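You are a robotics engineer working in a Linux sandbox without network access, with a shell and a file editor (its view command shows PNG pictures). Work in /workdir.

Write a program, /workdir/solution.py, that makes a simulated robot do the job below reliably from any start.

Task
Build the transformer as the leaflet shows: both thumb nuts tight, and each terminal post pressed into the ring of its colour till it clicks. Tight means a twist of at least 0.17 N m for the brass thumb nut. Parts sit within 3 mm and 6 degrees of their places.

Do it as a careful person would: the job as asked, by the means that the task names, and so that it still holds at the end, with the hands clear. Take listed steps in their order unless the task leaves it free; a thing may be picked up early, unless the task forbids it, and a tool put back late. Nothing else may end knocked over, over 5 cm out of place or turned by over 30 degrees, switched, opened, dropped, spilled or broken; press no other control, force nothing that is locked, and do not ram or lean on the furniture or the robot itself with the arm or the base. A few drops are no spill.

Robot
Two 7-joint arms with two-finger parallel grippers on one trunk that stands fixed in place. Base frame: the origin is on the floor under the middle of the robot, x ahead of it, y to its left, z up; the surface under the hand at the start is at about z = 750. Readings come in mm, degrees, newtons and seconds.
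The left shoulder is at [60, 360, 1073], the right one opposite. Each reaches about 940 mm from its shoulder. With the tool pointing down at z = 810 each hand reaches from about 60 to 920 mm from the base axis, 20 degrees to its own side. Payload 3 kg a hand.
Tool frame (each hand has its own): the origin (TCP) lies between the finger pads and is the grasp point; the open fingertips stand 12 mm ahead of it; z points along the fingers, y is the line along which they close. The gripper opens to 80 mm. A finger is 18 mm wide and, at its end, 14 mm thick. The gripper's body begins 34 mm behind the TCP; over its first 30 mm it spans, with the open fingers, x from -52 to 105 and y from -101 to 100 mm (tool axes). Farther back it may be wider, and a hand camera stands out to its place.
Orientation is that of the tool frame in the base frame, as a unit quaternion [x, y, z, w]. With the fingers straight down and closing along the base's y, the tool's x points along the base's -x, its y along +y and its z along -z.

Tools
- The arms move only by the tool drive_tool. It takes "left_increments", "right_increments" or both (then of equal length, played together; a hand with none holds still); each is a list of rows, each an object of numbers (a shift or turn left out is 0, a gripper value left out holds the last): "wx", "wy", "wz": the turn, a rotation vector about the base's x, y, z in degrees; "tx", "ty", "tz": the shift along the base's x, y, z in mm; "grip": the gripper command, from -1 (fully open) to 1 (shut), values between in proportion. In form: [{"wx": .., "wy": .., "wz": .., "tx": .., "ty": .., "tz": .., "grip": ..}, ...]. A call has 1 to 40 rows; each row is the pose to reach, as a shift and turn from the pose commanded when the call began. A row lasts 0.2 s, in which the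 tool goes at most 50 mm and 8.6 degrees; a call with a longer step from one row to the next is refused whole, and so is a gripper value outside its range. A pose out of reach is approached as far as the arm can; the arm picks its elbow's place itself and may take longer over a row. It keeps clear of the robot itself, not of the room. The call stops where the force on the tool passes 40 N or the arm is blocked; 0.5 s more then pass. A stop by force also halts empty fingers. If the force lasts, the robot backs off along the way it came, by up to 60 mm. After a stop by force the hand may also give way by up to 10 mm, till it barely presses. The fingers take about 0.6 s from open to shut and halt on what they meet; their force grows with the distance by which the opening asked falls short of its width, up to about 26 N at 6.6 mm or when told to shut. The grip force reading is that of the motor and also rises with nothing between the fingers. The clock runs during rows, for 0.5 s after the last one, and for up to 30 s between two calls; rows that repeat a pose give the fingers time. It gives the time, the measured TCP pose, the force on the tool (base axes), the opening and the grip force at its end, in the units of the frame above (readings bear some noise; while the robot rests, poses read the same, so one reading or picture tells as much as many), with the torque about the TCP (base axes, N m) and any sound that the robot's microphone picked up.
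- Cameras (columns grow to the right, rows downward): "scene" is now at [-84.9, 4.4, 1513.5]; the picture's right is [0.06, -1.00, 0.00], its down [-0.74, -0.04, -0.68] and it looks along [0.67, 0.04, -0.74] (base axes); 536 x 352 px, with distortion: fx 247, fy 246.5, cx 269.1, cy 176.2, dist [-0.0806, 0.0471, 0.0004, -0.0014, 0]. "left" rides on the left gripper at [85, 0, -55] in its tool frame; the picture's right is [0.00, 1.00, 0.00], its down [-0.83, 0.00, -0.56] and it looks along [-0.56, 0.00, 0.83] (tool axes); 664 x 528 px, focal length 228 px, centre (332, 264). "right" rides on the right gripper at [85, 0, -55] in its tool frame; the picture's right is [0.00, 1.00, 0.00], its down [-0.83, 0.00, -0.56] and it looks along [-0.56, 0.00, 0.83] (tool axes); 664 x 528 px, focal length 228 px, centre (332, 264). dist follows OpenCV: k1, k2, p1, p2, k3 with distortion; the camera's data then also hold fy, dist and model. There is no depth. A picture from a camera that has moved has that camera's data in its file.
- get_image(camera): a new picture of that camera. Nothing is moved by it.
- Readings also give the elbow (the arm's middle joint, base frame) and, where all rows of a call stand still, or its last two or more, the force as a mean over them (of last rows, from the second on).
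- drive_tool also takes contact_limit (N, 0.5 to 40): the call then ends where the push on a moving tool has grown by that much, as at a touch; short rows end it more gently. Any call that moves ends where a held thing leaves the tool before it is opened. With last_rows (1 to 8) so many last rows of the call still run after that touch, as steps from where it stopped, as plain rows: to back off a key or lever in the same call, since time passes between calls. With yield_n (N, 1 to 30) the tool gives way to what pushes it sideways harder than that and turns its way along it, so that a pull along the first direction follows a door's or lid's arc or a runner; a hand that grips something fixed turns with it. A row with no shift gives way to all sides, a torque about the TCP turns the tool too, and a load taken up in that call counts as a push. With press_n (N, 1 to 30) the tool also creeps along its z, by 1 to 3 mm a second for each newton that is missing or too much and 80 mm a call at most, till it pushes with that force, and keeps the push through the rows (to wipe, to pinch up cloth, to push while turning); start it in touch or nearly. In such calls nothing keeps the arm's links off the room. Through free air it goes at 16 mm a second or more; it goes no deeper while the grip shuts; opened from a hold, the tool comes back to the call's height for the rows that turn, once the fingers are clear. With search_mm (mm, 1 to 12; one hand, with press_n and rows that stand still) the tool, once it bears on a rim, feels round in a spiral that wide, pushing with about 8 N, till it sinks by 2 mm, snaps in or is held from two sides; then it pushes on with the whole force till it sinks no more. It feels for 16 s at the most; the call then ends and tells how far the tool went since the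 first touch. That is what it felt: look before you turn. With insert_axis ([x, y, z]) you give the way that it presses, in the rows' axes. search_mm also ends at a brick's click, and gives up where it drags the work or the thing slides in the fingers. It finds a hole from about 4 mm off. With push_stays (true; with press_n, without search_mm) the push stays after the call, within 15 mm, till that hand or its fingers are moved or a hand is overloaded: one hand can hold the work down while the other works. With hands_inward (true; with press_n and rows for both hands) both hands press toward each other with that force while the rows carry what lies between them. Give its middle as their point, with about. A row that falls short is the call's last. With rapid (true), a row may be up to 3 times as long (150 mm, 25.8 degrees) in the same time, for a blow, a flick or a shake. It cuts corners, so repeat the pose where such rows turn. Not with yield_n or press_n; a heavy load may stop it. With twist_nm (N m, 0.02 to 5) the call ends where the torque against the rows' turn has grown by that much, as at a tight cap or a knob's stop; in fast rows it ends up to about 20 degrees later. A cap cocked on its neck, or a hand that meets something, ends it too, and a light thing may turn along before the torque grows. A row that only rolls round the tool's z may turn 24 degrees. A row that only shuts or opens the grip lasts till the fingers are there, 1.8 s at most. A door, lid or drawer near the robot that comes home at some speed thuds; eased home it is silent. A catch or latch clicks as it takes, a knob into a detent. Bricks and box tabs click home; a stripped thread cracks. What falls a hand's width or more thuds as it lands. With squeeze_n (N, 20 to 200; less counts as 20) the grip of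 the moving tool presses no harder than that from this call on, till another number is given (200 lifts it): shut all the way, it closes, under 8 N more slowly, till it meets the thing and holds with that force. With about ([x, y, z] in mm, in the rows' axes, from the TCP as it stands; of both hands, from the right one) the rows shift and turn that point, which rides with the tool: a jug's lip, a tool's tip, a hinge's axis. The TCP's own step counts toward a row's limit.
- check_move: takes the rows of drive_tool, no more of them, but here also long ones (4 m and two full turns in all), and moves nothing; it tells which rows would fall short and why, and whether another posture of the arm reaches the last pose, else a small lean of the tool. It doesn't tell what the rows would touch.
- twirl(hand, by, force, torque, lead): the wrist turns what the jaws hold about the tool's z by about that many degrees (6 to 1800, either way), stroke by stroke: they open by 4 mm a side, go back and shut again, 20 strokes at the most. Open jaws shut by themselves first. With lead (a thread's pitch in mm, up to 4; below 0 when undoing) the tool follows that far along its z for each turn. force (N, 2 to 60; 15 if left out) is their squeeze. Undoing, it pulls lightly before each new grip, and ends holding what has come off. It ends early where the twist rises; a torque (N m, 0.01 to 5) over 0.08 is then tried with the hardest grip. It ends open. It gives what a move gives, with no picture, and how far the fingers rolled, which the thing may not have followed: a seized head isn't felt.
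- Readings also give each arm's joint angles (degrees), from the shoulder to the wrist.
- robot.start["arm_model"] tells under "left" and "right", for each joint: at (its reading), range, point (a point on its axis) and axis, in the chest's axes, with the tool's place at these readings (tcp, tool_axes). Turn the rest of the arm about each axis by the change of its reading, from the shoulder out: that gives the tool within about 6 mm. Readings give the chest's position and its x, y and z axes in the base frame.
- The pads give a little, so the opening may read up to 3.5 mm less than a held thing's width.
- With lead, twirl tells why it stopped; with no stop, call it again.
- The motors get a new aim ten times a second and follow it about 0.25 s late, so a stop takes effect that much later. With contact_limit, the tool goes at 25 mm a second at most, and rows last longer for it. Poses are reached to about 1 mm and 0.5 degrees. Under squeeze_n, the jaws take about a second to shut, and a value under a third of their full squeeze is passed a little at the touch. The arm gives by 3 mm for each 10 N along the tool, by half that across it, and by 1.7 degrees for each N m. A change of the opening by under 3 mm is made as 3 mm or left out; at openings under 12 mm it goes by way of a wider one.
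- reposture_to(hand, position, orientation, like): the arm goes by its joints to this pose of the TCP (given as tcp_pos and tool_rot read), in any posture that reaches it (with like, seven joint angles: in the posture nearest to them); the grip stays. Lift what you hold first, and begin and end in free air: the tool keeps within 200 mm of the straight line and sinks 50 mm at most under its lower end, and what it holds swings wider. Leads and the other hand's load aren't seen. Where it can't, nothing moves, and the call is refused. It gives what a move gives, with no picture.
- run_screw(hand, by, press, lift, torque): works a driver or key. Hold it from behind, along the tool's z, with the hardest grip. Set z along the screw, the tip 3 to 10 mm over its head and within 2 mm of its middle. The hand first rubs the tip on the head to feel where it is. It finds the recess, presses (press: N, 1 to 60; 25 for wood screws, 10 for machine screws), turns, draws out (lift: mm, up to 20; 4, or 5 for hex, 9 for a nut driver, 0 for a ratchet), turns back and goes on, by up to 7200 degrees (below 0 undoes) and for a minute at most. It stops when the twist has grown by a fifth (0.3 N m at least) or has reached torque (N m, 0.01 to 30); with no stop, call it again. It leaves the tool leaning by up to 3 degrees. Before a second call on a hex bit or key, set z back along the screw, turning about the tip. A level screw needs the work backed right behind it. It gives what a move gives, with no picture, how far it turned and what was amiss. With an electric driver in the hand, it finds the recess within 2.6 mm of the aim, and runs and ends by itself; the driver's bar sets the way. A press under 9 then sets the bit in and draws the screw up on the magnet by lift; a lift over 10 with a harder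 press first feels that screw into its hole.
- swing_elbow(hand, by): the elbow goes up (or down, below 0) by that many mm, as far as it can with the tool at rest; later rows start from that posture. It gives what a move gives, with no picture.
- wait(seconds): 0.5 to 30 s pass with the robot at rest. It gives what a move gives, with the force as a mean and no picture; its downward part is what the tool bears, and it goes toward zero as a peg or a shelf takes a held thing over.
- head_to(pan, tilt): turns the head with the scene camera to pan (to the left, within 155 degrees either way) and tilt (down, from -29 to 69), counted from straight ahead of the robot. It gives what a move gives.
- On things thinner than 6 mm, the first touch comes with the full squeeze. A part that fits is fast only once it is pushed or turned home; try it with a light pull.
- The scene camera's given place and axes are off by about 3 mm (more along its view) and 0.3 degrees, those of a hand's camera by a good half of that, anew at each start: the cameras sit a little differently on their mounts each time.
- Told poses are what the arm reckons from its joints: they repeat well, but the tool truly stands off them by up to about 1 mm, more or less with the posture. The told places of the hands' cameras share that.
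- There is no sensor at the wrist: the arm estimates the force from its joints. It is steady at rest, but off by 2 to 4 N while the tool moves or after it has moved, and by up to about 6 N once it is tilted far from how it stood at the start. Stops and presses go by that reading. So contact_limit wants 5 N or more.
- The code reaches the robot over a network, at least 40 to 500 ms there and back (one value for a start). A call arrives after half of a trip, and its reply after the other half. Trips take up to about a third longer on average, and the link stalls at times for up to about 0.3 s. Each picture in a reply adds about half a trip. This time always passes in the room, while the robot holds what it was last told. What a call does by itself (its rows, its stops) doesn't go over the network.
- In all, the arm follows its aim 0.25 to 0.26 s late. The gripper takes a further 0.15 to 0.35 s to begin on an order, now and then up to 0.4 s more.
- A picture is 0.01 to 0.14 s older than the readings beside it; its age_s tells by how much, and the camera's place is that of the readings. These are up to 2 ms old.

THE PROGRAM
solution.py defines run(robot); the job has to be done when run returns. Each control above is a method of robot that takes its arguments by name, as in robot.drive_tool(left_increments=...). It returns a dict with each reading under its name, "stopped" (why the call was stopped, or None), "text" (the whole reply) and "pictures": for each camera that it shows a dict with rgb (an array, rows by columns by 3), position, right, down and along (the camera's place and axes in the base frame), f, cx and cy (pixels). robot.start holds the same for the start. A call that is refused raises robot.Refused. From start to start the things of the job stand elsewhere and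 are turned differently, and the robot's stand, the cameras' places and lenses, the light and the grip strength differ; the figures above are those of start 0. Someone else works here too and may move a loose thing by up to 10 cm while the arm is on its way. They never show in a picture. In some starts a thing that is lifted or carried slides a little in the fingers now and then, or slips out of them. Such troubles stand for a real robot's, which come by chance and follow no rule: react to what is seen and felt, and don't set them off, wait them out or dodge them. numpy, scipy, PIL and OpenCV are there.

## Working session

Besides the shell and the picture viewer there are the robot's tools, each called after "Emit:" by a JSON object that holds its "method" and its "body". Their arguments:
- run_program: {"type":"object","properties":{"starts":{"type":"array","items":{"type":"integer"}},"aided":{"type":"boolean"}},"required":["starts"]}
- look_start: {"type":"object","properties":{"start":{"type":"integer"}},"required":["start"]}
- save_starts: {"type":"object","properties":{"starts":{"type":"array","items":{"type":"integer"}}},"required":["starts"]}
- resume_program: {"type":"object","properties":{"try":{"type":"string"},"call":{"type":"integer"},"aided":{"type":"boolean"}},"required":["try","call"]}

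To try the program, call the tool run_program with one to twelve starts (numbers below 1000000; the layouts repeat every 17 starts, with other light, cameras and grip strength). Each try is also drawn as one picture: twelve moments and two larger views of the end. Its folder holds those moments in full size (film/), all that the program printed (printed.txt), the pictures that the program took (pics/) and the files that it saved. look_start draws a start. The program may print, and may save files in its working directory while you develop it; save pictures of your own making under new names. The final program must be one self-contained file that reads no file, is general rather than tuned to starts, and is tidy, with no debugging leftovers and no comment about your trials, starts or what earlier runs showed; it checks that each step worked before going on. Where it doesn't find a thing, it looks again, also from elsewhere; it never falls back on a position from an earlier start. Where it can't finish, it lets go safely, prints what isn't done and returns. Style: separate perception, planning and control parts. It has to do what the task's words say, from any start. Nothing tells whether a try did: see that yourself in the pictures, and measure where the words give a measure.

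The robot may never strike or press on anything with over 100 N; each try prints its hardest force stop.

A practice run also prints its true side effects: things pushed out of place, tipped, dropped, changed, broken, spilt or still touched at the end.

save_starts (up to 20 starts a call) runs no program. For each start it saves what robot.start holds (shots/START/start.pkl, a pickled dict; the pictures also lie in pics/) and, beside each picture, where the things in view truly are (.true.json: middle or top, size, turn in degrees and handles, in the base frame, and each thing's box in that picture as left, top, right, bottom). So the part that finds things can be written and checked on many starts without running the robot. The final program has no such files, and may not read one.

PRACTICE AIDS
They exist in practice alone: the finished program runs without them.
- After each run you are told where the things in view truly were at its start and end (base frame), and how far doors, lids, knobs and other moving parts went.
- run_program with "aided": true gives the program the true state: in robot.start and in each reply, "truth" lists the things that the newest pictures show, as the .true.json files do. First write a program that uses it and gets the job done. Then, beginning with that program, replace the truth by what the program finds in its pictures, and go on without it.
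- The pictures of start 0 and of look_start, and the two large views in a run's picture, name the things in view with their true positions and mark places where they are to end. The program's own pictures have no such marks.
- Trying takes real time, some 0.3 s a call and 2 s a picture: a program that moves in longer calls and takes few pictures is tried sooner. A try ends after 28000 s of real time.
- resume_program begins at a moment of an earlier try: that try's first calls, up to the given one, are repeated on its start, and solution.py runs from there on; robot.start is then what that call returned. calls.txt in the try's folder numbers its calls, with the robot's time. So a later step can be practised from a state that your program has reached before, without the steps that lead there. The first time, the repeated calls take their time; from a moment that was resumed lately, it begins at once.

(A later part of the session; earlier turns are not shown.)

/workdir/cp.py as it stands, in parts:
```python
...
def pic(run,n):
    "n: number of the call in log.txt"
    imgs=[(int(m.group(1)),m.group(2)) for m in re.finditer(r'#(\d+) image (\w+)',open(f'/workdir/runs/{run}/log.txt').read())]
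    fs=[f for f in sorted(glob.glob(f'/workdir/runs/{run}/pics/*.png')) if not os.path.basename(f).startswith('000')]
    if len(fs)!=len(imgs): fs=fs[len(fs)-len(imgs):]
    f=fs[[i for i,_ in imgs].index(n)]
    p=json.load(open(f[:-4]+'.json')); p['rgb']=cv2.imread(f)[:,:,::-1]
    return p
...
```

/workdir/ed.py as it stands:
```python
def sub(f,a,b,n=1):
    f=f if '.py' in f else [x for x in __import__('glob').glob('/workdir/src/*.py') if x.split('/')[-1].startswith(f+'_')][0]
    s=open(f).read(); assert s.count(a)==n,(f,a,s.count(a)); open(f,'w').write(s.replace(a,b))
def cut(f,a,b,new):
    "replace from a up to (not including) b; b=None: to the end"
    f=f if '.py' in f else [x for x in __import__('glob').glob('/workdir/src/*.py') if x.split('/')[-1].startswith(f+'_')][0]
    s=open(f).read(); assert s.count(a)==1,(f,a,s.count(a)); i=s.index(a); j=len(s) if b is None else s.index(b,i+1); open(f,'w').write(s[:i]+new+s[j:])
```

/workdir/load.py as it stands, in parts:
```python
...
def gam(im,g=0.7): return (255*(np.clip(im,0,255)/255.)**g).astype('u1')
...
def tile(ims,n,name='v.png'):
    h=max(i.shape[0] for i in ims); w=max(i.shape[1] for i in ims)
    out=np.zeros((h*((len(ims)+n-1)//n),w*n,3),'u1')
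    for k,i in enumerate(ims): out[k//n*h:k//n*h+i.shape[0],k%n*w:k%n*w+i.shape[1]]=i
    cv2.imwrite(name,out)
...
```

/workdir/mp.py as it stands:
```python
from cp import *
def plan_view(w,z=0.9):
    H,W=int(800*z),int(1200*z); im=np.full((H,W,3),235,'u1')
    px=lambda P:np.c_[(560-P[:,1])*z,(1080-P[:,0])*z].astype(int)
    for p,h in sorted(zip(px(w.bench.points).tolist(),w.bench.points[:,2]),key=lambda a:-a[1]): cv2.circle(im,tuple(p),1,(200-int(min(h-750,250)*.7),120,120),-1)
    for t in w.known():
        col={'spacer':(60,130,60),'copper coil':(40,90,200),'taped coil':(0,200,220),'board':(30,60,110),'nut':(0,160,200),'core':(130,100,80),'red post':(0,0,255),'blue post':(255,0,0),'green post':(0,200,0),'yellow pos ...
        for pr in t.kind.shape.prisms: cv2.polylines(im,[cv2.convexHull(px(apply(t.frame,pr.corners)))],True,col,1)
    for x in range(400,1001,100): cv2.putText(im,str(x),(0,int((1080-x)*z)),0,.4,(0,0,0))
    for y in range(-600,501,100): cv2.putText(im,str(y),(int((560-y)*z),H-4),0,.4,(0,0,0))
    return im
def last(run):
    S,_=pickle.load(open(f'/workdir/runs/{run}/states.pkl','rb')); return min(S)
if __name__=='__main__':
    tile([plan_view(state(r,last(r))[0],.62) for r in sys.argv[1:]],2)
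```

```bash
cd /workdir && cat /tmp/t35.txt; head -75 runs/029_start16/log.txt | cut -c1-175; grep -n -A14 -m1 "ADVANCE.*black" runs/029_start16/log.txt | cut -c1-170
```

```text
027_start10 [] 8289 8289
027_start13 [] 7812 7812
027_start15 [] 8131 8131
026_start8 [] 9091 8486
025_start3 [] 5258 6158
018_start6 [] 7749 7919
018_start1 [] 5963 6848
028_start0 [] 8510 8003
028_start16 [] 8562 8562
026_start14 [] 7412 8723
{'core': (0.71, np.float64(0.81)), 'board': (0.81, np.float64(0.86)), 'yoke': (np.float64(0.68), np.float64(0.84)), 'rack': (0.77, np.float64(0.86)), 'taped coil': (np.float64(0.82), np.float64(0.89)), 'copper coil': (np.float64(0.79), np.float64(0.86)), 'spacer': (np.float64(0.75), np.float64(0.85)), 'sleeve': (0.65, np.float64(0.81)), 'nut': (np.float64(0.71), np.float64(0.84)), 'black post': (0.68, np.float64(0.71)), 'red post': (np.float64(0.72), np.float64(0.78)), 'yellow post': (np.float64(0.75), np.float64(0.83)), 'green post': (np.float64(0.66), np.float64(0.74)), 'blue post': (np.float64(0.66), np.float64(0.72))}
ADVANCE after #443 the board
TAKE right board [ 743.2 -182.6  750. ] 61.2 yaw180 l0 s0 r0 a0 g7 
  #445 t716 r 11r  [ 744.  -183.3  818.2] F [-1.   0.7  2.1] op 62.0 
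  #446 image right
 follow board 121 True q0.71 [ 743.7 -182.3  750. ] 61.1 rest0 TILTED11 TRUE[-0.7  0.3 -0.4] tilt170
  #447 t718 r 2r  [ 744.6 -183.1  793.1] F [-1.5  0.   1.9] op 62.0 
  #448 t720 r 6r {'contact_limit': 14.0} [ 743.8 -183.2  763.6] F [-2.   0.7  1.7] op 62.0 
  #449 t721 r 1r  [ 744.  -182.2  769.5] F [-1.6 -0.2  0.5] op 62.0 
  #450 t722 r 2r {'contact_limit': 14.0} [ 743.7 -182.4  763. ] F [-1.7  0.   1.2] op 62.0 
 settled err [ 0.  -0.1 -0.5] off [-0.1  0.6 -0.1]
  #451 t724 r 1r  [ 743.7 -182.5  763.1] F [-1.8  0.   1.6] op 47.5 
DOWN [540. 125. 750.] 0.0
  #453 t729 r 22r  [540.6 124.9 794. ] F [-1.8 -0.8 -1. ] op 47.5 
  #454 t731 r 6r {'contact_limit': 14.0} [539.7 124.5 763.4] F [-0.4  0.1  1.2] op 47.5 
  #455 t732 r 1r  [540.9 124.6 763.7] F [-0.9 -0.5  0.7] op 62.5 
  #456 t733 r 4r  [540.4 124.  819. ] F [-2.1  0.9  0.4] op 62.5 
  #457 image right
 follow board 121 True q0.76 [540.2 124.5 750. ] -0.7 rest0 TRUE[-0.2  0.5  0. ] tilt180
ADVANCE after #457 the board
TAKE right board [540.2 124.5 750. ] -0.7 yaw0 l0.0 s0.0 r0.0 a0 g7 
  #459 t740 r 22r  [540.7 123.8 794.4] F [-1.8 -0.4  1.2] op 62.5 
  #460 t741 r 3r  [540.6 123.8 818.3] F [-0.9 -1.4  0.3] op 62.5 
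  #461 image right
 follow board 121 True q0.76 [540.7 125.1 750. ] -0.6 rest0 TRUE[-0.7 -0.1  0. ] tilt180
  #462 t743 r 2r  [541.5 124.8 793.2] F [-0.8 -0.1  0. ] op 62.5 
  #463 t745 r 6r {'contact_limit': 14.0} [541.  124.8 763.6] F [-0.6 -0.1  1.6] op 62.5 
 settled err [ 0.3 -0.3  0.1] off [0. 0. 0.]
  #464 t747 r 1r  [541.2 124.6 763.5] F [-1.4 -0.5  3.6] op 47.4 
  #466 t753 r 25r  [478.9  48.2 870.3] F [-1.8  3.1 -1.1] op 47.2 
  #467 t757 r 16r  [440.4  -0.8 999.6] F [-0.6 -1.5  2.8] op 47.2 
  #468 image right
 hold q0.44 [-0.4 -0.1 14.2] d[-0.1 -0.1  0.6] [ 0.  -0.  -0.4] TRUE[-0.2  0.1 -0.1] tilt90
  #470 t762 l 18r  [ 440.5  148.8 1025.7] F [-0.9 -3.7  5.7] op 61.7 
  #471 t768 l 26r {'contact_limit': 14.0} [ 440.4   18.6 1025.2] F [-2.6 -3.7  5.9] op 61.7 
  #472 t769 l 1r  [ 440.1   18.7 1025.3] F [-3.2 -4.   6.4] op 47.4 
  #473 t770 r 1r  [440.1  -0.6 999.6] F [-0.4 -0.6  2.2] op 62.2 
  #474 t772 r 7r  [ 440.1 -130.7 1000.2] F [ 0.8 -0.8  2. ] op 62.2 
  #476 t777 r 18r  [ 470.2 -520.7 1070.1] F [-2.4  1.2 -0.4] op 62.2 
DOWN [540. 125. 750.] 15.0
  #478 t783 l 25r  [520.5  90.8 855. ] F [0.2 1.5 0.3] op 47.4 
  #479 t786 l 13r  [565.5 131.9 794.1] F [-0.4 -1.  -0.1] op 47.4 
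  #480 t788 l 6r {'contact_limit': 14.0} [564.8 131.9 764.2] F [-0.8 -0.8  0.6] op 47.4 
  #481 t789 l 1r  [564.9 131.9 764.3] F [-0.9 -0.9  0.6] op 62.4 
  #482 t791 l 4r  [565.2 131.4 819.3] F [-0.4  0.3 -0.7] op 62.4 
  #483 image left
 follow board 121 True q0.87 [539.7 125.5 750. ] -165.0 rest0 TRUE[ 0.3 -0.5  0. ] tilt0
  #485 t798 l 23r  [499.9 125.5 960.6] F [-0.6 -1.1  1.4] op 80.0 
  #486 image left
 block
 review missing ['rack'] 
  #488 t801 l 6r  [569.7 235.7 960.2] F [-0.6 -1.  -1.1] op 80.0 
  #489 image left
 block
 review missing ['rack'] 
  #491 t805 l 8r  [569.3  14.8 960.6] F [-0.3 -1.5 -0.1] op 80.0 
  #492 image left
 block
 review missing ['rack'] 
ADVANCE after #492 the board
  #494 t812 l 27r  [ 469.7  520.2 1070.5] F [-1.2 -2.4 -0.8] op 80.0 
TAKE right board [540.2 125.2 750. ] -165.1 yaw0 l0.0 s0.0 r0.0 a0 g7 
  #496 t819 r 30r  [540.5 124.8 818.5] F [-0.5  0.5  0. ] op 62.2 
  #497 image right
 follow board 121 True q0.87 [540.6 124.5 750. ] -165.2 rest0 TRUE[-0.6  0.5  0. ] tilt0
  #498 t821 r 2r  [540.5 123.8 793.3] F [-0.6 -0.7  0.1] op 62.2 
  #499 t823 r 6r {'contact_limit': 14.0} [541.  124.2 763.2] F [-0.6  0.5  0.9] op 62.2 
 settled err [ 0.4 -0.3 -0.3] off [0. 0. 0.]
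  #500 t825 r 1r  [540.9 124.  763.1] F [-0.3 -0.1  0.6] op 47.4 
OVER x0 yaw0
  #502 t828 r 14r  [644.4 -30.8 929.8] F [-1.   0.6 -1.4] op 47.4 
  #503 image right
 hold q0.69 [ 0.6  0.  13.9] d[0.3 0.  0.7] [-0.  -0.  -0.1] TRUE[-1.1  0.8  0.3] tilt0
 core True q0.71 [697.6 -30.4 750. ] -89.9
  #504 t830 r 4r  [698.1 -30.8 921.6] F [-0.6 -0.7 -0.7] op 47.4 
  #505 t831 r 3r {'contact_limit': 14.0} [697.8 -30.8 908.8] F [-0.9  0.5  0.2] op 47.4 
204:ADVANCE after #603 the black post
205-  #605 t1349 l 29r  [ 469.4  519.7 1070.1] F [ 0.4 -1.7  1.8] op 80.0 
206-TAKE right black post [ 623.6 -396.9  750. ] 135.1 yaw180 l-50.0 s0.0 r0.0 a0.0 g7.0 
207-  #607 t1354 r 21r  [ 621.9 -394.9  821.3] F [-0.6 -0.5  0.2] op 28.6 
208-  #608 image right
209- follow black post 50 True q0.81 [ 624.  -397.9  750. ] 140.3 rest0
210-  #609 t1356 r 2r  [ 621.9 -396.3  795.9] F [ 0.6 -0.1 -0.1] op 28.6 
211-  #610 t1358 r 6r {'contact_limit': 14.0} [ 622.  -396.1  766.4] F [-0.2 -2.2  1.1] op 28.6 
212- settled err [0.1 0.1 0.3] off [0. 0. 0.]
213-  #611 t1358 r 1r  [ 622.  -396.1  766.4] F [-0.3 -2.2  0.9] op 13.6 
214-OVER x-44.0 yaw210
215-  #613 t1361 r 21r  [ 568.2 -180.7  809.6] F [-1.6 -0.8  0.1] op 0.0 STOP stopped in row 9 (right hand): the held thing left the tool
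216-TROUBLE the right arm was stopped: stopped in row 9 (right hand): the held thing left the tool; the commanded pose is now the measured one
217-CLEAR [ 568.2 -180.7  809.6]
218-  #614 t1362 r 1r  [ 568.  -180.6  809.6] F [-1.3 -0.5 -0.7] op 0.0 
```

```bash
cd /workdir && sed -n '218,330p' runs/029_start16/log.txt | grep -v -E "^  #[0-9]+ t|block" | cut -c1-175 | head -70
```

```text
  #619 image right
 review missing ['rack', 'black post'] 
  #622 image right
 review missing ['rack', 'black post'] 
  #625 image right
 review missing ['rack', 'black post'] 
ADVANCE after #625 the black post
  #629 image left
  #631 image left
  #633 image left
  #635 image left
  #638 image right
  #640 image right
  #642 image right
  #644 image right
SURVEY black post q0.59 missing []
TAKE right black post [ 798.6 -605.4  750. ] -3.1 yaw90 l0 s0 r0 a0 g7 
  #648 image right
 follow black post 50 False q0.59 [ 798.6 -605.4  750. ] -3.1 rest0
 follow black post 220 False q0.59 [ 798.6 -605.4  750. ] -3.1 rest0
TROUBLE the black post is not where it was
CLEAR [ 798.6 -605.4  757.2]
  #654 image right
 review missing ['black post'] 
  #657 image right
 review missing ['black post'] 
  #660 image right
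 review missing ['black post'] 
ADVANCE after #660 the black post
  #664 image left
  #666 image left
  #668 image left
  #670 image left
  #673 image right
  #675 image right
  #677 image right
  #679 image right
SURVEY black post q0.52 missing []
TAKE right black post [ 809.8 -664.   750. ] -5.8 yaw270 l-15 s0 r0 a0 g7 
  #683 image right
 follow black post 50 False q0.52 [ 809.8 -664.   750. ] -5.8 rest0
 follow black post 220 False q0.52 [ 809.8 -664.   750. ] -5.8 rest0
TROUBLE the black post is not where it was
CLEAR [ 809.8 -664.   757.2]
  #689 image right
 review missing ['black post'] 
  #692 image right
 review missing ['black post'] 
  #695 image right
 review missing ['black post'] 
ADVANCE after #695 the black post
  #699 image left
  #701 image left
  #703 image left
  #705 image left
```

```bash
cd /workdir && grep -E "SURVEY|TAKE.*black|perched" runs/029_start16/log.txt | cut -c1-100 | sort | uniq -c | sort -rn | head -12; cat > t48.py <<'E'
from t30 import *
tile([gam(pic('029_start16',n)['rgb'][::-1,::-1,::-1]) for n in (619,648)],2)
E
python3 t48.py
```

```text
      2 SURVEY black post q0.52 missing []
      1 TAKE right black post [ 812.2 -549.6  750. ] -7.8 yaw180 l15 s0 r6 a0 g3 
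      1 TAKE right black post [ 811.7 -663.9  750. ] -3.7 yaw0 l-30 s28 r6 a0 g7 
      1 TAKE right black post [ 809.8 -664.   750. ] -5.8 yaw270 l-15 s0 r0 a0 g7 
      1 TAKE right black post [ 809.1 -664.1  750. ] -1.5 yaw0 l-30 s28 r6 a0 g7 
      1 TAKE right black post [ 802.3 -606.4  750. ] -5.9 yaw90 l0 s0 r0 a0 g7 
      1 TAKE right black post [ 798.6 -614.8  750. ] 1.5 yaw180 l0 s-28 r0 a4 g7 
      1 TAKE right black post [ 798.6 -605.4  750. ] -3.1 yaw90 l0 s0 r0 a0 g7 
      1 TAKE right black post [ 798.1 -663.9  750. ] -179.8 yaw0 l15 s28 r0 a0 g3 
      1 TAKE right black post [ 798.1 -605.6  750. ] -4.1 yaw270 l0 s0 r0 a0 g7 
      1 TAKE right black post [ 792.6 -606.3  750. ] -175.7 yaw0 l0 s0 r-6 a0 g3 
      1 TAKE right black post [ 623.6 -396.9  750. ] 135.1 yaw180 l-50.0 s0.0 r0.0 a0.0 g7.0 
```

View /workdir/v.png

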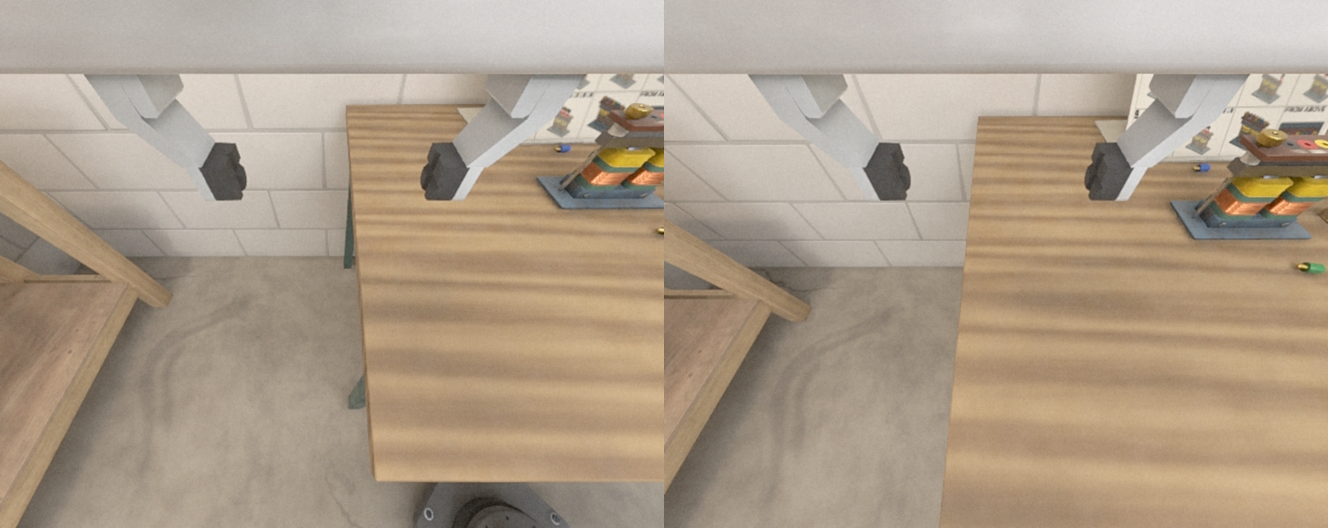

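```bash
cd /workdir && ls runs/029_start16/pics/*.png | wc -l; grep -c " image " runs/029_start16/log.txt; ls runs/029_start16/pics/*.png | sed -n '1,8p;$p'; grep -m3 " image " runs/029_start16/log.txt; ls runs/029_start16 runs/029_start16/film; head -3 runs/029_start16/calls.txt
```

```text
182
181
runs/029_start16/pics/1000_right.png
runs/029_start16/pics/1002_right.png
runs/029_start16/pics/1004_right.png
runs/029_start16/pics/1006_right.png
runs/029_start16/pics/1010_right.png
runs/029_start16/pics/1016_right.png
runs/029_start16/pics/1019_right.png
runs/029_start16/pics/1022_right.png
runs/029_start16/pics/997_left.png
  #446 image right
  #457 image right
  #461 image right
runs/029_start16:
calls.txt
film
film.png
log.txt
pics
printed.txt
solution.py
states.pkl

runs/029_start16/film:
00_0s.png
01_55s.png
02_100s.png
03_164s.png
04_276s.png
05_426s.png
06_588s.png
07_777s.png
08_1079s.png
09_1370s.png
10_1685s.png
11_2052s.png
1 2.0 s drive_tool
2 2.1 s get_image
3 3.8 s drive_tool
```

```bash
cd /workdir && python3 - <<'E'
from ed import *
sub('/workdir/cp.py',"""sorted(glob.glob(f'/workdir/runs/{run}/pics/*.png'))""","""sorted(glob.glob(f'/workdir/runs/{run}/pics/*.png'),key=lambda f:int(os.path.basename(f).split('_')[0]))""")
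E
cat > t48.py <<'E'
from t30 import *
tile([gam(pic('029_start16',n)['rgb'][::-1,::-1,::-1]) for n in (619,648)],2)
E
python3 t48.py
```

```text
(no output)
```

View /workdir/v.png

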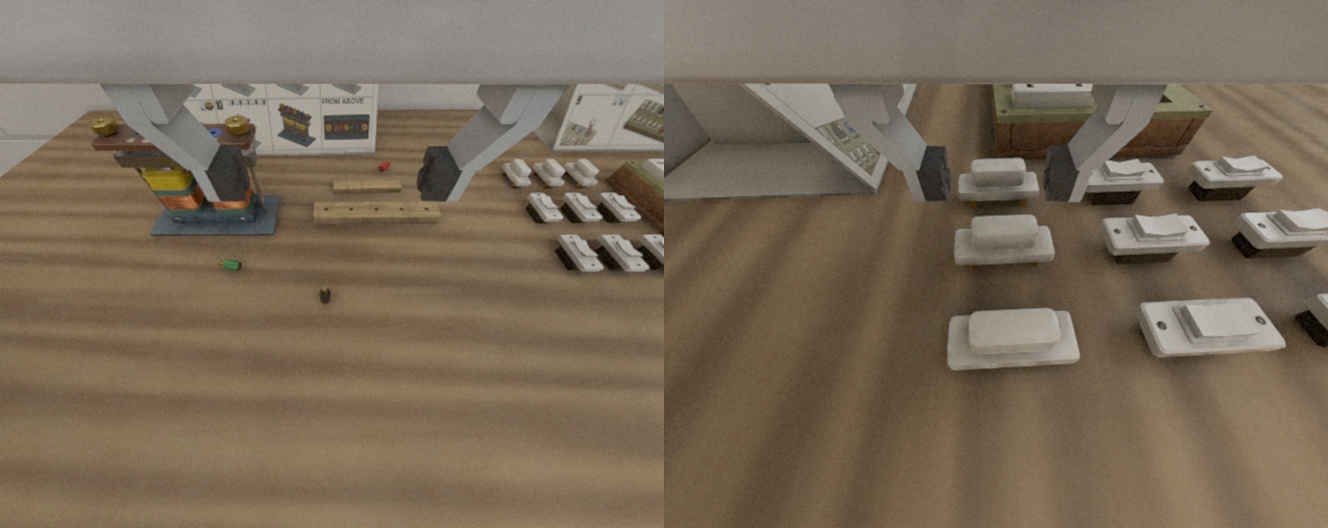

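```bash
cd /workdir && ls && wc -l src/* && cat build.sh && cat src/0_head.py src/a_geom.py src/b_view.py
```

```text
build.sh
common.py
cp.py
dev.py
devlib.py
ed.py
ev
lg
lint.py
load.py
mp.py
pics
resume.py
rs.py
runs
shots
solution.py
src
src_015
src_018
src_025
src_027
start0
stress.py
t1.py
t10.py
t11.py
t12.py
t13.py
t2.py
t20.py
t21.py
t22.py
t23.py
t24.py
t25.py
t26.py
t27.py
t28.py
t29.py
t3.py
t30.py
t31.py
t32.py
t33.py
t34.py
t35.py
t36.py
t37.py
t38.py
t39.py
t39b.py
t4.py
t40.py
t41.py
t42.py
t43.py
t44.py
t45.py
t46.py
t47.py
t48.py
t5.py
t6.py
t7.py
t8.py
t9.py
tab.py
v.png
v2.png
v3.png
x1.py
x2.py
x3.py
x4.py
x5.py
x6.py
xcommon.py
xs.py
    16 src/0_head.py
    90 src/a_geom.py
   212 src/b_view.py
   103 src/c_shape.py
   115 src/d_kit.py
    53 src/e_fit.py
   237 src/f_find.py
   161 src/fz_world.py
   175 src/g_body.py
   421 src/h_plan.py
   163 src/m_arm.py
   298 src/n_hand.py
   230 src/o_build.py
  2274 total
#!/bin/bash
# build.sh [extra files]: concatenate sources into solution.py
cd /workdir; cat src/*.py "$@" > solution.py; python3 -c "
import re
s=open('/workdir/solution.py').read().rstrip()+'\n'; open('/workdir/solution.py','w').write(s); compile(s,'solution.py','exec')"
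"""Builds the transformer kit as its leaflet shows."""
import collections
import copy
import functools
import itertools
import re

import cv2
import numpy as np
from numpy.linalg import norm
from scipy import ndimage
from scipy.optimize import least_squares, linear_sum_assignment
from scipy.spatial import KDTree
from scipy.spatial.transform import Rotation


# ----------------------------------------------------------------------------
# Geometry helpers. A pose is a 4 x 4 matrix; lengths are mm, angles degrees.
# ----------------------------------------------------------------------------

UP = np.array([0.0, 0.0, 1.0])


def pose(position=(0, 0, 0), rotation=None):
    out = np.eye(4)
    out[:3, 3] = position
    if rotation is not None:
        out[:3, :3] = rotation
    return out


def turn(axis, degrees):
    return Rotation.from_euler(axis, degrees, degrees=True).as_matrix()


def from_rotvec(vector):
    return Rotation.from_rotvec(vector, degrees=True).as_matrix()


def to_rotvec(rotation):
    return Rotation.from_matrix(rotation).as_rotvec(degrees=True)


def flat(x, y, z, yaw):
    """The pose of something that stands level."""
    return pose((x, y, z), turn("z", yaw))


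def inverse(frame):
    return np.linalg.inv(frame)


def apply(frame, points):
    return np.asarray(points, float) @ frame[:3, :3].T + frame[:3, 3]


def shifted(frame, shift):
    return pose(frame[:3, 3] + shift, frame[:3, :3])


def raised(frame, height):
    return shifted(frame, (0, 0, height))


def nudged(frame, step):
    """The frame after a shift step[:3] and a turn step[3:] in its own axes."""
    return frame @ pose(step[:3], from_rotvec(step[3:]))


def distance(a, b):
    """How far apart two poses are, in mm and in degrees."""
    return norm(a[:3, 3] - b[:3, 3]), norm(to_rotvec(a[:3, :3] @ b[:3, :3].T))


def heading(vector):
    return float(np.degrees(np.arctan2(vector[1], vector[0])))


def direction(degrees):
    return np.array([np.cos(np.radians(degrees)), np.sin(np.radians(degrees)), 0.0])


def wrap(degrees, period=360.0):
    return (degrees + period / 2) % period - period / 2


def angle_between(a, b):
    return float(np.degrees(np.arccos(np.clip(np.dot(a, b) / norm(a) / norm(b), -1, 1))))


def box_corners(xs, ys, zs):
    return np.array(list(itertools.product(xs, ys, zs)), float)


def level_grid(xs, ys, z):
    """Points of a level plane: x by column, y by row."""
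    x, y = np.meshgrid(xs, ys)
    return np.dstack([x, y, np.full(x.shape, z)])


def hand_down(yaw, lean=0.0, roll=0.0):
    """Tool axes, fingers down, with the camera on the side of the heading yaw. A lean
    above 0 tips the hand over toward its camera; a roll tips it along its jaws."""
    return turn("z", yaw) @ turn("x", roll) @ turn("y", lean) @ turn("x", 180.0)


# ----------------------------------------------------------------------------
# Perception: pictures, and the fitting of outlines to them
# ----------------------------------------------------------------------------

TABLE = 750.0
CAMERA_PITCH = np.arctan2(85.0, 125.0)
CAMERA_MOUNT = pose((85, 0, -55), np.array([
    [0, 1, 0],
    [-np.cos(CAMERA_PITCH), 0, -np.sin(CAMERA_PITCH)],
    [-np.sin(CAMERA_PITCH), 0, np.cos(CAMERA_PITCH)]]).T)

# Log red/green, log blue/green and log brightness, each less that of the bench's wood.
TINTS = {
    "wood": (0, 0, -0.05), "pale": (-0.04, -0.06, 0.3), "brown": (0.14, 0.1, -0.4), "slate": (-0.3, 0.37, -0.25),
    "moss": (-0.5, 0.12, -0.15), "copper": (0.27, -0.2, 0.05), "brass": (0.03, -0.46, 0), "steel": (-0.17, 0.26, -0.05),
    "white": (-0.19, 0.24, 0.65), "black": (-0.12, 0.2, -0.7), "red": (0.7, 0.13, -0.2), "yellow": (0, -0.85, 0.1),
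    "green": (-0.75, -0.2, -0.2), "blue": (-0.45, 0.75, -0.05), "sheen": (0.18, 0.02, 0.25), "shade": (0.02, -0.04, -0.65)}
TINT_WEIGHTS, GLARE = np.array([1, 1, 0.3], np.float32), 215


class View:
    """A hand camera's picture, with the tool pose that it was taken from."""

    def __init__(self, picture, opening, mount=CAMERA_MOUNT, wood=None):
        axes = np.array([picture[k] for k in ("right", "down", "along")], float).T
        told = pose(picture["position"], Rotation.from_matrix(axes).as_matrix())
        self.tool = told @ inverse(CAMERA_MOUNT)
        self.camera = self.tool @ mount
        self.opening = opening
        self.focal = picture["f"]
        self.centre = np.array([picture["cx"], picture["cy"]]) - 0.5
        self.rgb = np.asarray(picture["rgb"], np.float32)
        self.smooth = cv2.GaussianBlur(self.rgb, (0, 0), 0.7)
        self.free = self._free_of_gripper()
        logs = np.log(self.smooth + 4)
        tint = np.dstack([logs[..., 0] - logs[..., 1], logs[..., 2] - logs[..., 1], logs.mean(axis=2)])
        self.wood = self._tint_of_wood(tint, wood)
        known = np.array(list(TINTS.values()), np.float32) * TINT_WEIGHTS
        self.labels = np.argmax(((tint - self.wood) * TINT_WEIGHTS) @ known.T - np.sum(known ** 2, axis=1) / 2, axis=2)

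    @property
    def eye(self):
        return self.camera[:3, 3]

    def project(self, points):
        local = (np.asarray(points, float) - self.eye) @ self.camera[:3, :3]
        return self.focal * local[..., :2] / np.maximum(local[..., 2:], 1e-3) + self.centre

    def faces(self, points):
        """Which of these points lie ahead of the camera."""
        return (points - self.eye) @ self.camera[:3, 2] > 15

    def on_level(self, pixels, height):
        """Where the rays through these pixels meet a level plane."""
        plane = (np.asarray(pixels, float) - self.centre) / self.focal
        rays = np.concatenate([plane, np.ones_like(plane[..., :1])], -1) @ self.camera[:3, :3].T
        return self.eye + rays * ((height - self.eye[2]) / np.minimum(rays[..., 2:], -1e-3))

    def sample(self, pixels, image=None):
        pixels = np.asarray(pixels, np.float32)
        grid = pixels.reshape(-1, pixels.shape[-2], 2)
        image = self.smooth if image is None else image
        values = cv2.remap(image, grid[..., 0], grid[..., 1], cv2.INTER_LINEAR)
        return values.reshape(pixels.shape[:-1] + image.shape[2:])

    def shows(self, pixels):
        """Which of these pixels lie in the picture and are not hidden by the hand."""
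        return self.sample(pixels, self.free) > 0.99

    def rectified(self, image, grid):
        """An image of this view as it lies on a level grid."""
        steps = np.c_[grid[0, 1] - grid[0, 0], grid[1, 0] - grid[0, 0], grid[0, 0] - self.eye]
        lens = np.array([[self.focal, 0, self.centre[0]], [0, self.focal, self.centre[1]], [0, 0, 1]])
        return cv2.warpPerspective(image, lens @ self.camera[:3, :3].T @ steps, grid.shape[1::-1],
                                   flags=cv2.INTER_LINEAR | cv2.WARP_INVERSE_MAP)

    def nearness(self):
        """An image of 100 mm over the distance of the bench, 0 where the view runs flat."""
        rows, columns = np.indices(self.free.shape)
        ranges = norm(self.on_level(np.dstack([columns, rows]), TABLE) - self.eye, axis=2)
        return np.where(ranges < 3.5 * (self.eye[2] - TABLE), 100 / ranges, 0).astype(np.float32)

    def coloured(self, colours):
        """An image that is 1 where the picture has one of these colours, else 0. Brass may glare."""
        image = np.array([name in colours for name in TINTS], np.float32)[self.labels]
        return np.maximum(image, self.smooth[..., 1] > GLARE) if "brass" in colours else image

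    def _tint_of_wood(self, tint, expected):
        if expected is None:
            pixels = self.project(level_grid(np.arange(400.0, 800, 5), np.arange(-400.0, 350, 5), TABLE))
            return np.median(self.sample(pixels, tint)[self.shows(pixels)], axis=0)
        some = tint[::4, ::4].reshape(-1, 3)
        alike = some[norm((some - expected) * (1, 1, 0.1), axis=1) < 0.07]
        return np.median(alike, axis=0) if len(alike) > 2000 else expected

    def _free_of_gripper(self):
        free = np.zeros(self.rgb.shape[:2], np.float32)
        free[3:-3, 3:-3] = 1
        half = self.opening / 2
        solids = [box_corners((-20, 20), (-105, 105), (-50, -33))]
        for side in (-1, 1):
            pad = box_corners((-9.5, 9.5), (side * (half - 0.5), side * (half + 15)), (-6.5, 12.5))
            root = box_corners((-11, 11), (side * (half + 11), side * (half + 28)), (-36, -24))
            solids += [pad, np.vstack([pad[(pad[:, 2] < 0) & (abs(pad[:, 1]) > half + 1)]
                                       - (0, side * 6, 0), pad[abs(pad[:, 1]) > half + 1], root])]
        for corners in solids:
            fill_hull(free, self.project(apply(self.tool, corners)), 0)
        return free


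def fill_hull(image, pixels, value):
    hull = cv2.convexHull(np.round(8 * np.clip(pixels, -4000, 4000)).astype(np.int32))
    cv2.fillConvexPoly(image, hull, value, shift=3)


class Edges:
    """Points on the edges of a thing, with the direction of the edge at each."""

    def __init__(self, points, tangents):
        self.points = np.asarray(points, float).reshape(-1, 3)
        self.tangents = np.asarray(tangents, float).reshape(-1, 3)

    def __add__(self, other):
        return Edges(np.vstack([self.points, other.points]), np.vstack([self.tangents, other.tangents]))

    def __getitem__(self, chosen):
        return Edges(self.points[chosen], self.tangents[chosen])

    def __len__(self):
        return len(self.points)

    def moved(self, frame):
        return Edges(apply(frame, self.points), self.tangents @ frame[:3, :3].T)


NO_EDGES = Edges([], [])


def line(start, end, count=None):
    start, end = np.array(start, float), np.array(end, float)
    count = count or max(2, int(norm(end - start) / 1.5))
    share = (np.arange(count)[:, None] + 0.5) / count
    return Edges(start + share * (end - start), np.tile((end - start) / norm(end - start), (count, 1)))


def circle(x, y, z, radius, count=24):
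    angle = (np.arange(count) + 0.5) * 2 * np.pi / count
    cos, sin, zero = np.cos(angle), np.sin(angle), 0 * angle
    return Edges(np.c_[x + radius * cos, y + radius * sin, zero + z], np.c_[-sin, cos, zero])


def rectangle(half_x, half_y, z, corner=1.5, x=0.0, spacing=1.5):
    """A level rectangle, less its corners."""
    a, b = half_x - corner, half_y - corner
    na, nb = max(2, int(2 * a / spacing)), max(2, int(2 * b / spacing))
    return (line((x - a, -half_y, z), (x + a, -half_y, z), na) + line((x + half_x, -b, z), (x + half_x, b, z), nb)
            + line((x + a, half_y, z), (x - a, half_y, z), na) + line((x - half_x, b, z), (x - half_x, -b, z), nb))


def image_normals(view, edges):
    pixels = view.project(edges.points)
    along = view.project(edges.points + 0.2 * edges.tangents) - pixels
    along /= np.maximum(norm(along, axis=1, keepdims=True), 1e-9)
    return pixels, np.c_[along[:, 1], -along[:, 0]]


def find_edges(view, edges, reach):
    """For each edge point, the nearest sharp change of colour across the edge: its
    pixel, the direction across, and how much it is to be trusted (0 to 1)."""
    pixels, normals = image_normals(view, edges)
    offsets = np.arange(-reach - 1.5, reach + 1.51, 0.5)
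    profile = view.sample(pixels[:, None] + offsets[:, None] * normals[:, None])
    change = norm(profile[:, 2:] - profile[:, :-2], axis=2)
    offsets, inner = offsets[2:-2], change[:, 1:-1]
    peaks = (inner >= change[:, :-2]) & (inner >= change[:, 2:])
    best = np.argmax(peaks * np.sqrt(inner) * np.exp(-0.5 * (offsets / reach) ** 2), axis=1)
    rows = np.arange(len(best))
    before, at, after = (change[rows, best + k] for k in range(3))
    fine = 0.25 * (before - after) / np.minimum(before - 2 * at + after, -1e-6)
    found = pixels + (offsets[best] + np.clip(fine, -0.25, 0.25))[:, None] * normals
    level = np.maximum(profile.mean(axis=(1, 2)), 30.0)
    return found, normals, peaks[rows, best] * np.clip((at / level - 0.03) / 0.10, 0, 1)


def fit_edges(predict, count, prior, reaches=(4, 3, 2, 1.5, 1.5)):
    """Adjust `count` numbers, starting at 0, till the predicted edges lie on the pictured
    ones. predict(numbers) gives a list of (view, edges), always of the same points;
    prior is how far each number is expected to be off. Returns the numbers and the
    share of the points that found their edge."""
    numbers, support = np.zeros(count), 0.0
    stiffness = np.diag(1.0 / np.broadcast_to(prior, count) ** 2)
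    for reach in reaches:
        found = [find_edges(view, edges, reach) for view, edges in predict(numbers)]
        targets, normals, trust = (np.concatenate(part) for part in zip(*found))

        def misses(values):
            pixels = np.vstack([view.project(edges.points) for view, edges in predict(values)])
            return np.sum((pixels - targets) * normals, axis=1)

        miss = misses(numbers)
        slope = np.stack([(misses(numbers + 0.01 * unit) - miss) / 0.01 for unit in np.eye(count)], 1)
        step = np.zeros(count)
        for scale in (reach, reach / 2, reach / 3, reach / 3):
            weight = trust / (1 + ((miss + slope @ step) / scale) ** 2) ** 2
            step = -np.linalg.solve(slope.T @ (slope * weight[:, None]) + stiffness,
                                    slope.T @ (weight * miss) + stiffness @ numbers)
        numbers = numbers + step
        support = float(np.mean((trust > 0.25) & (abs(miss + slope @ step) < 0.8)))
    return numbers, support
```

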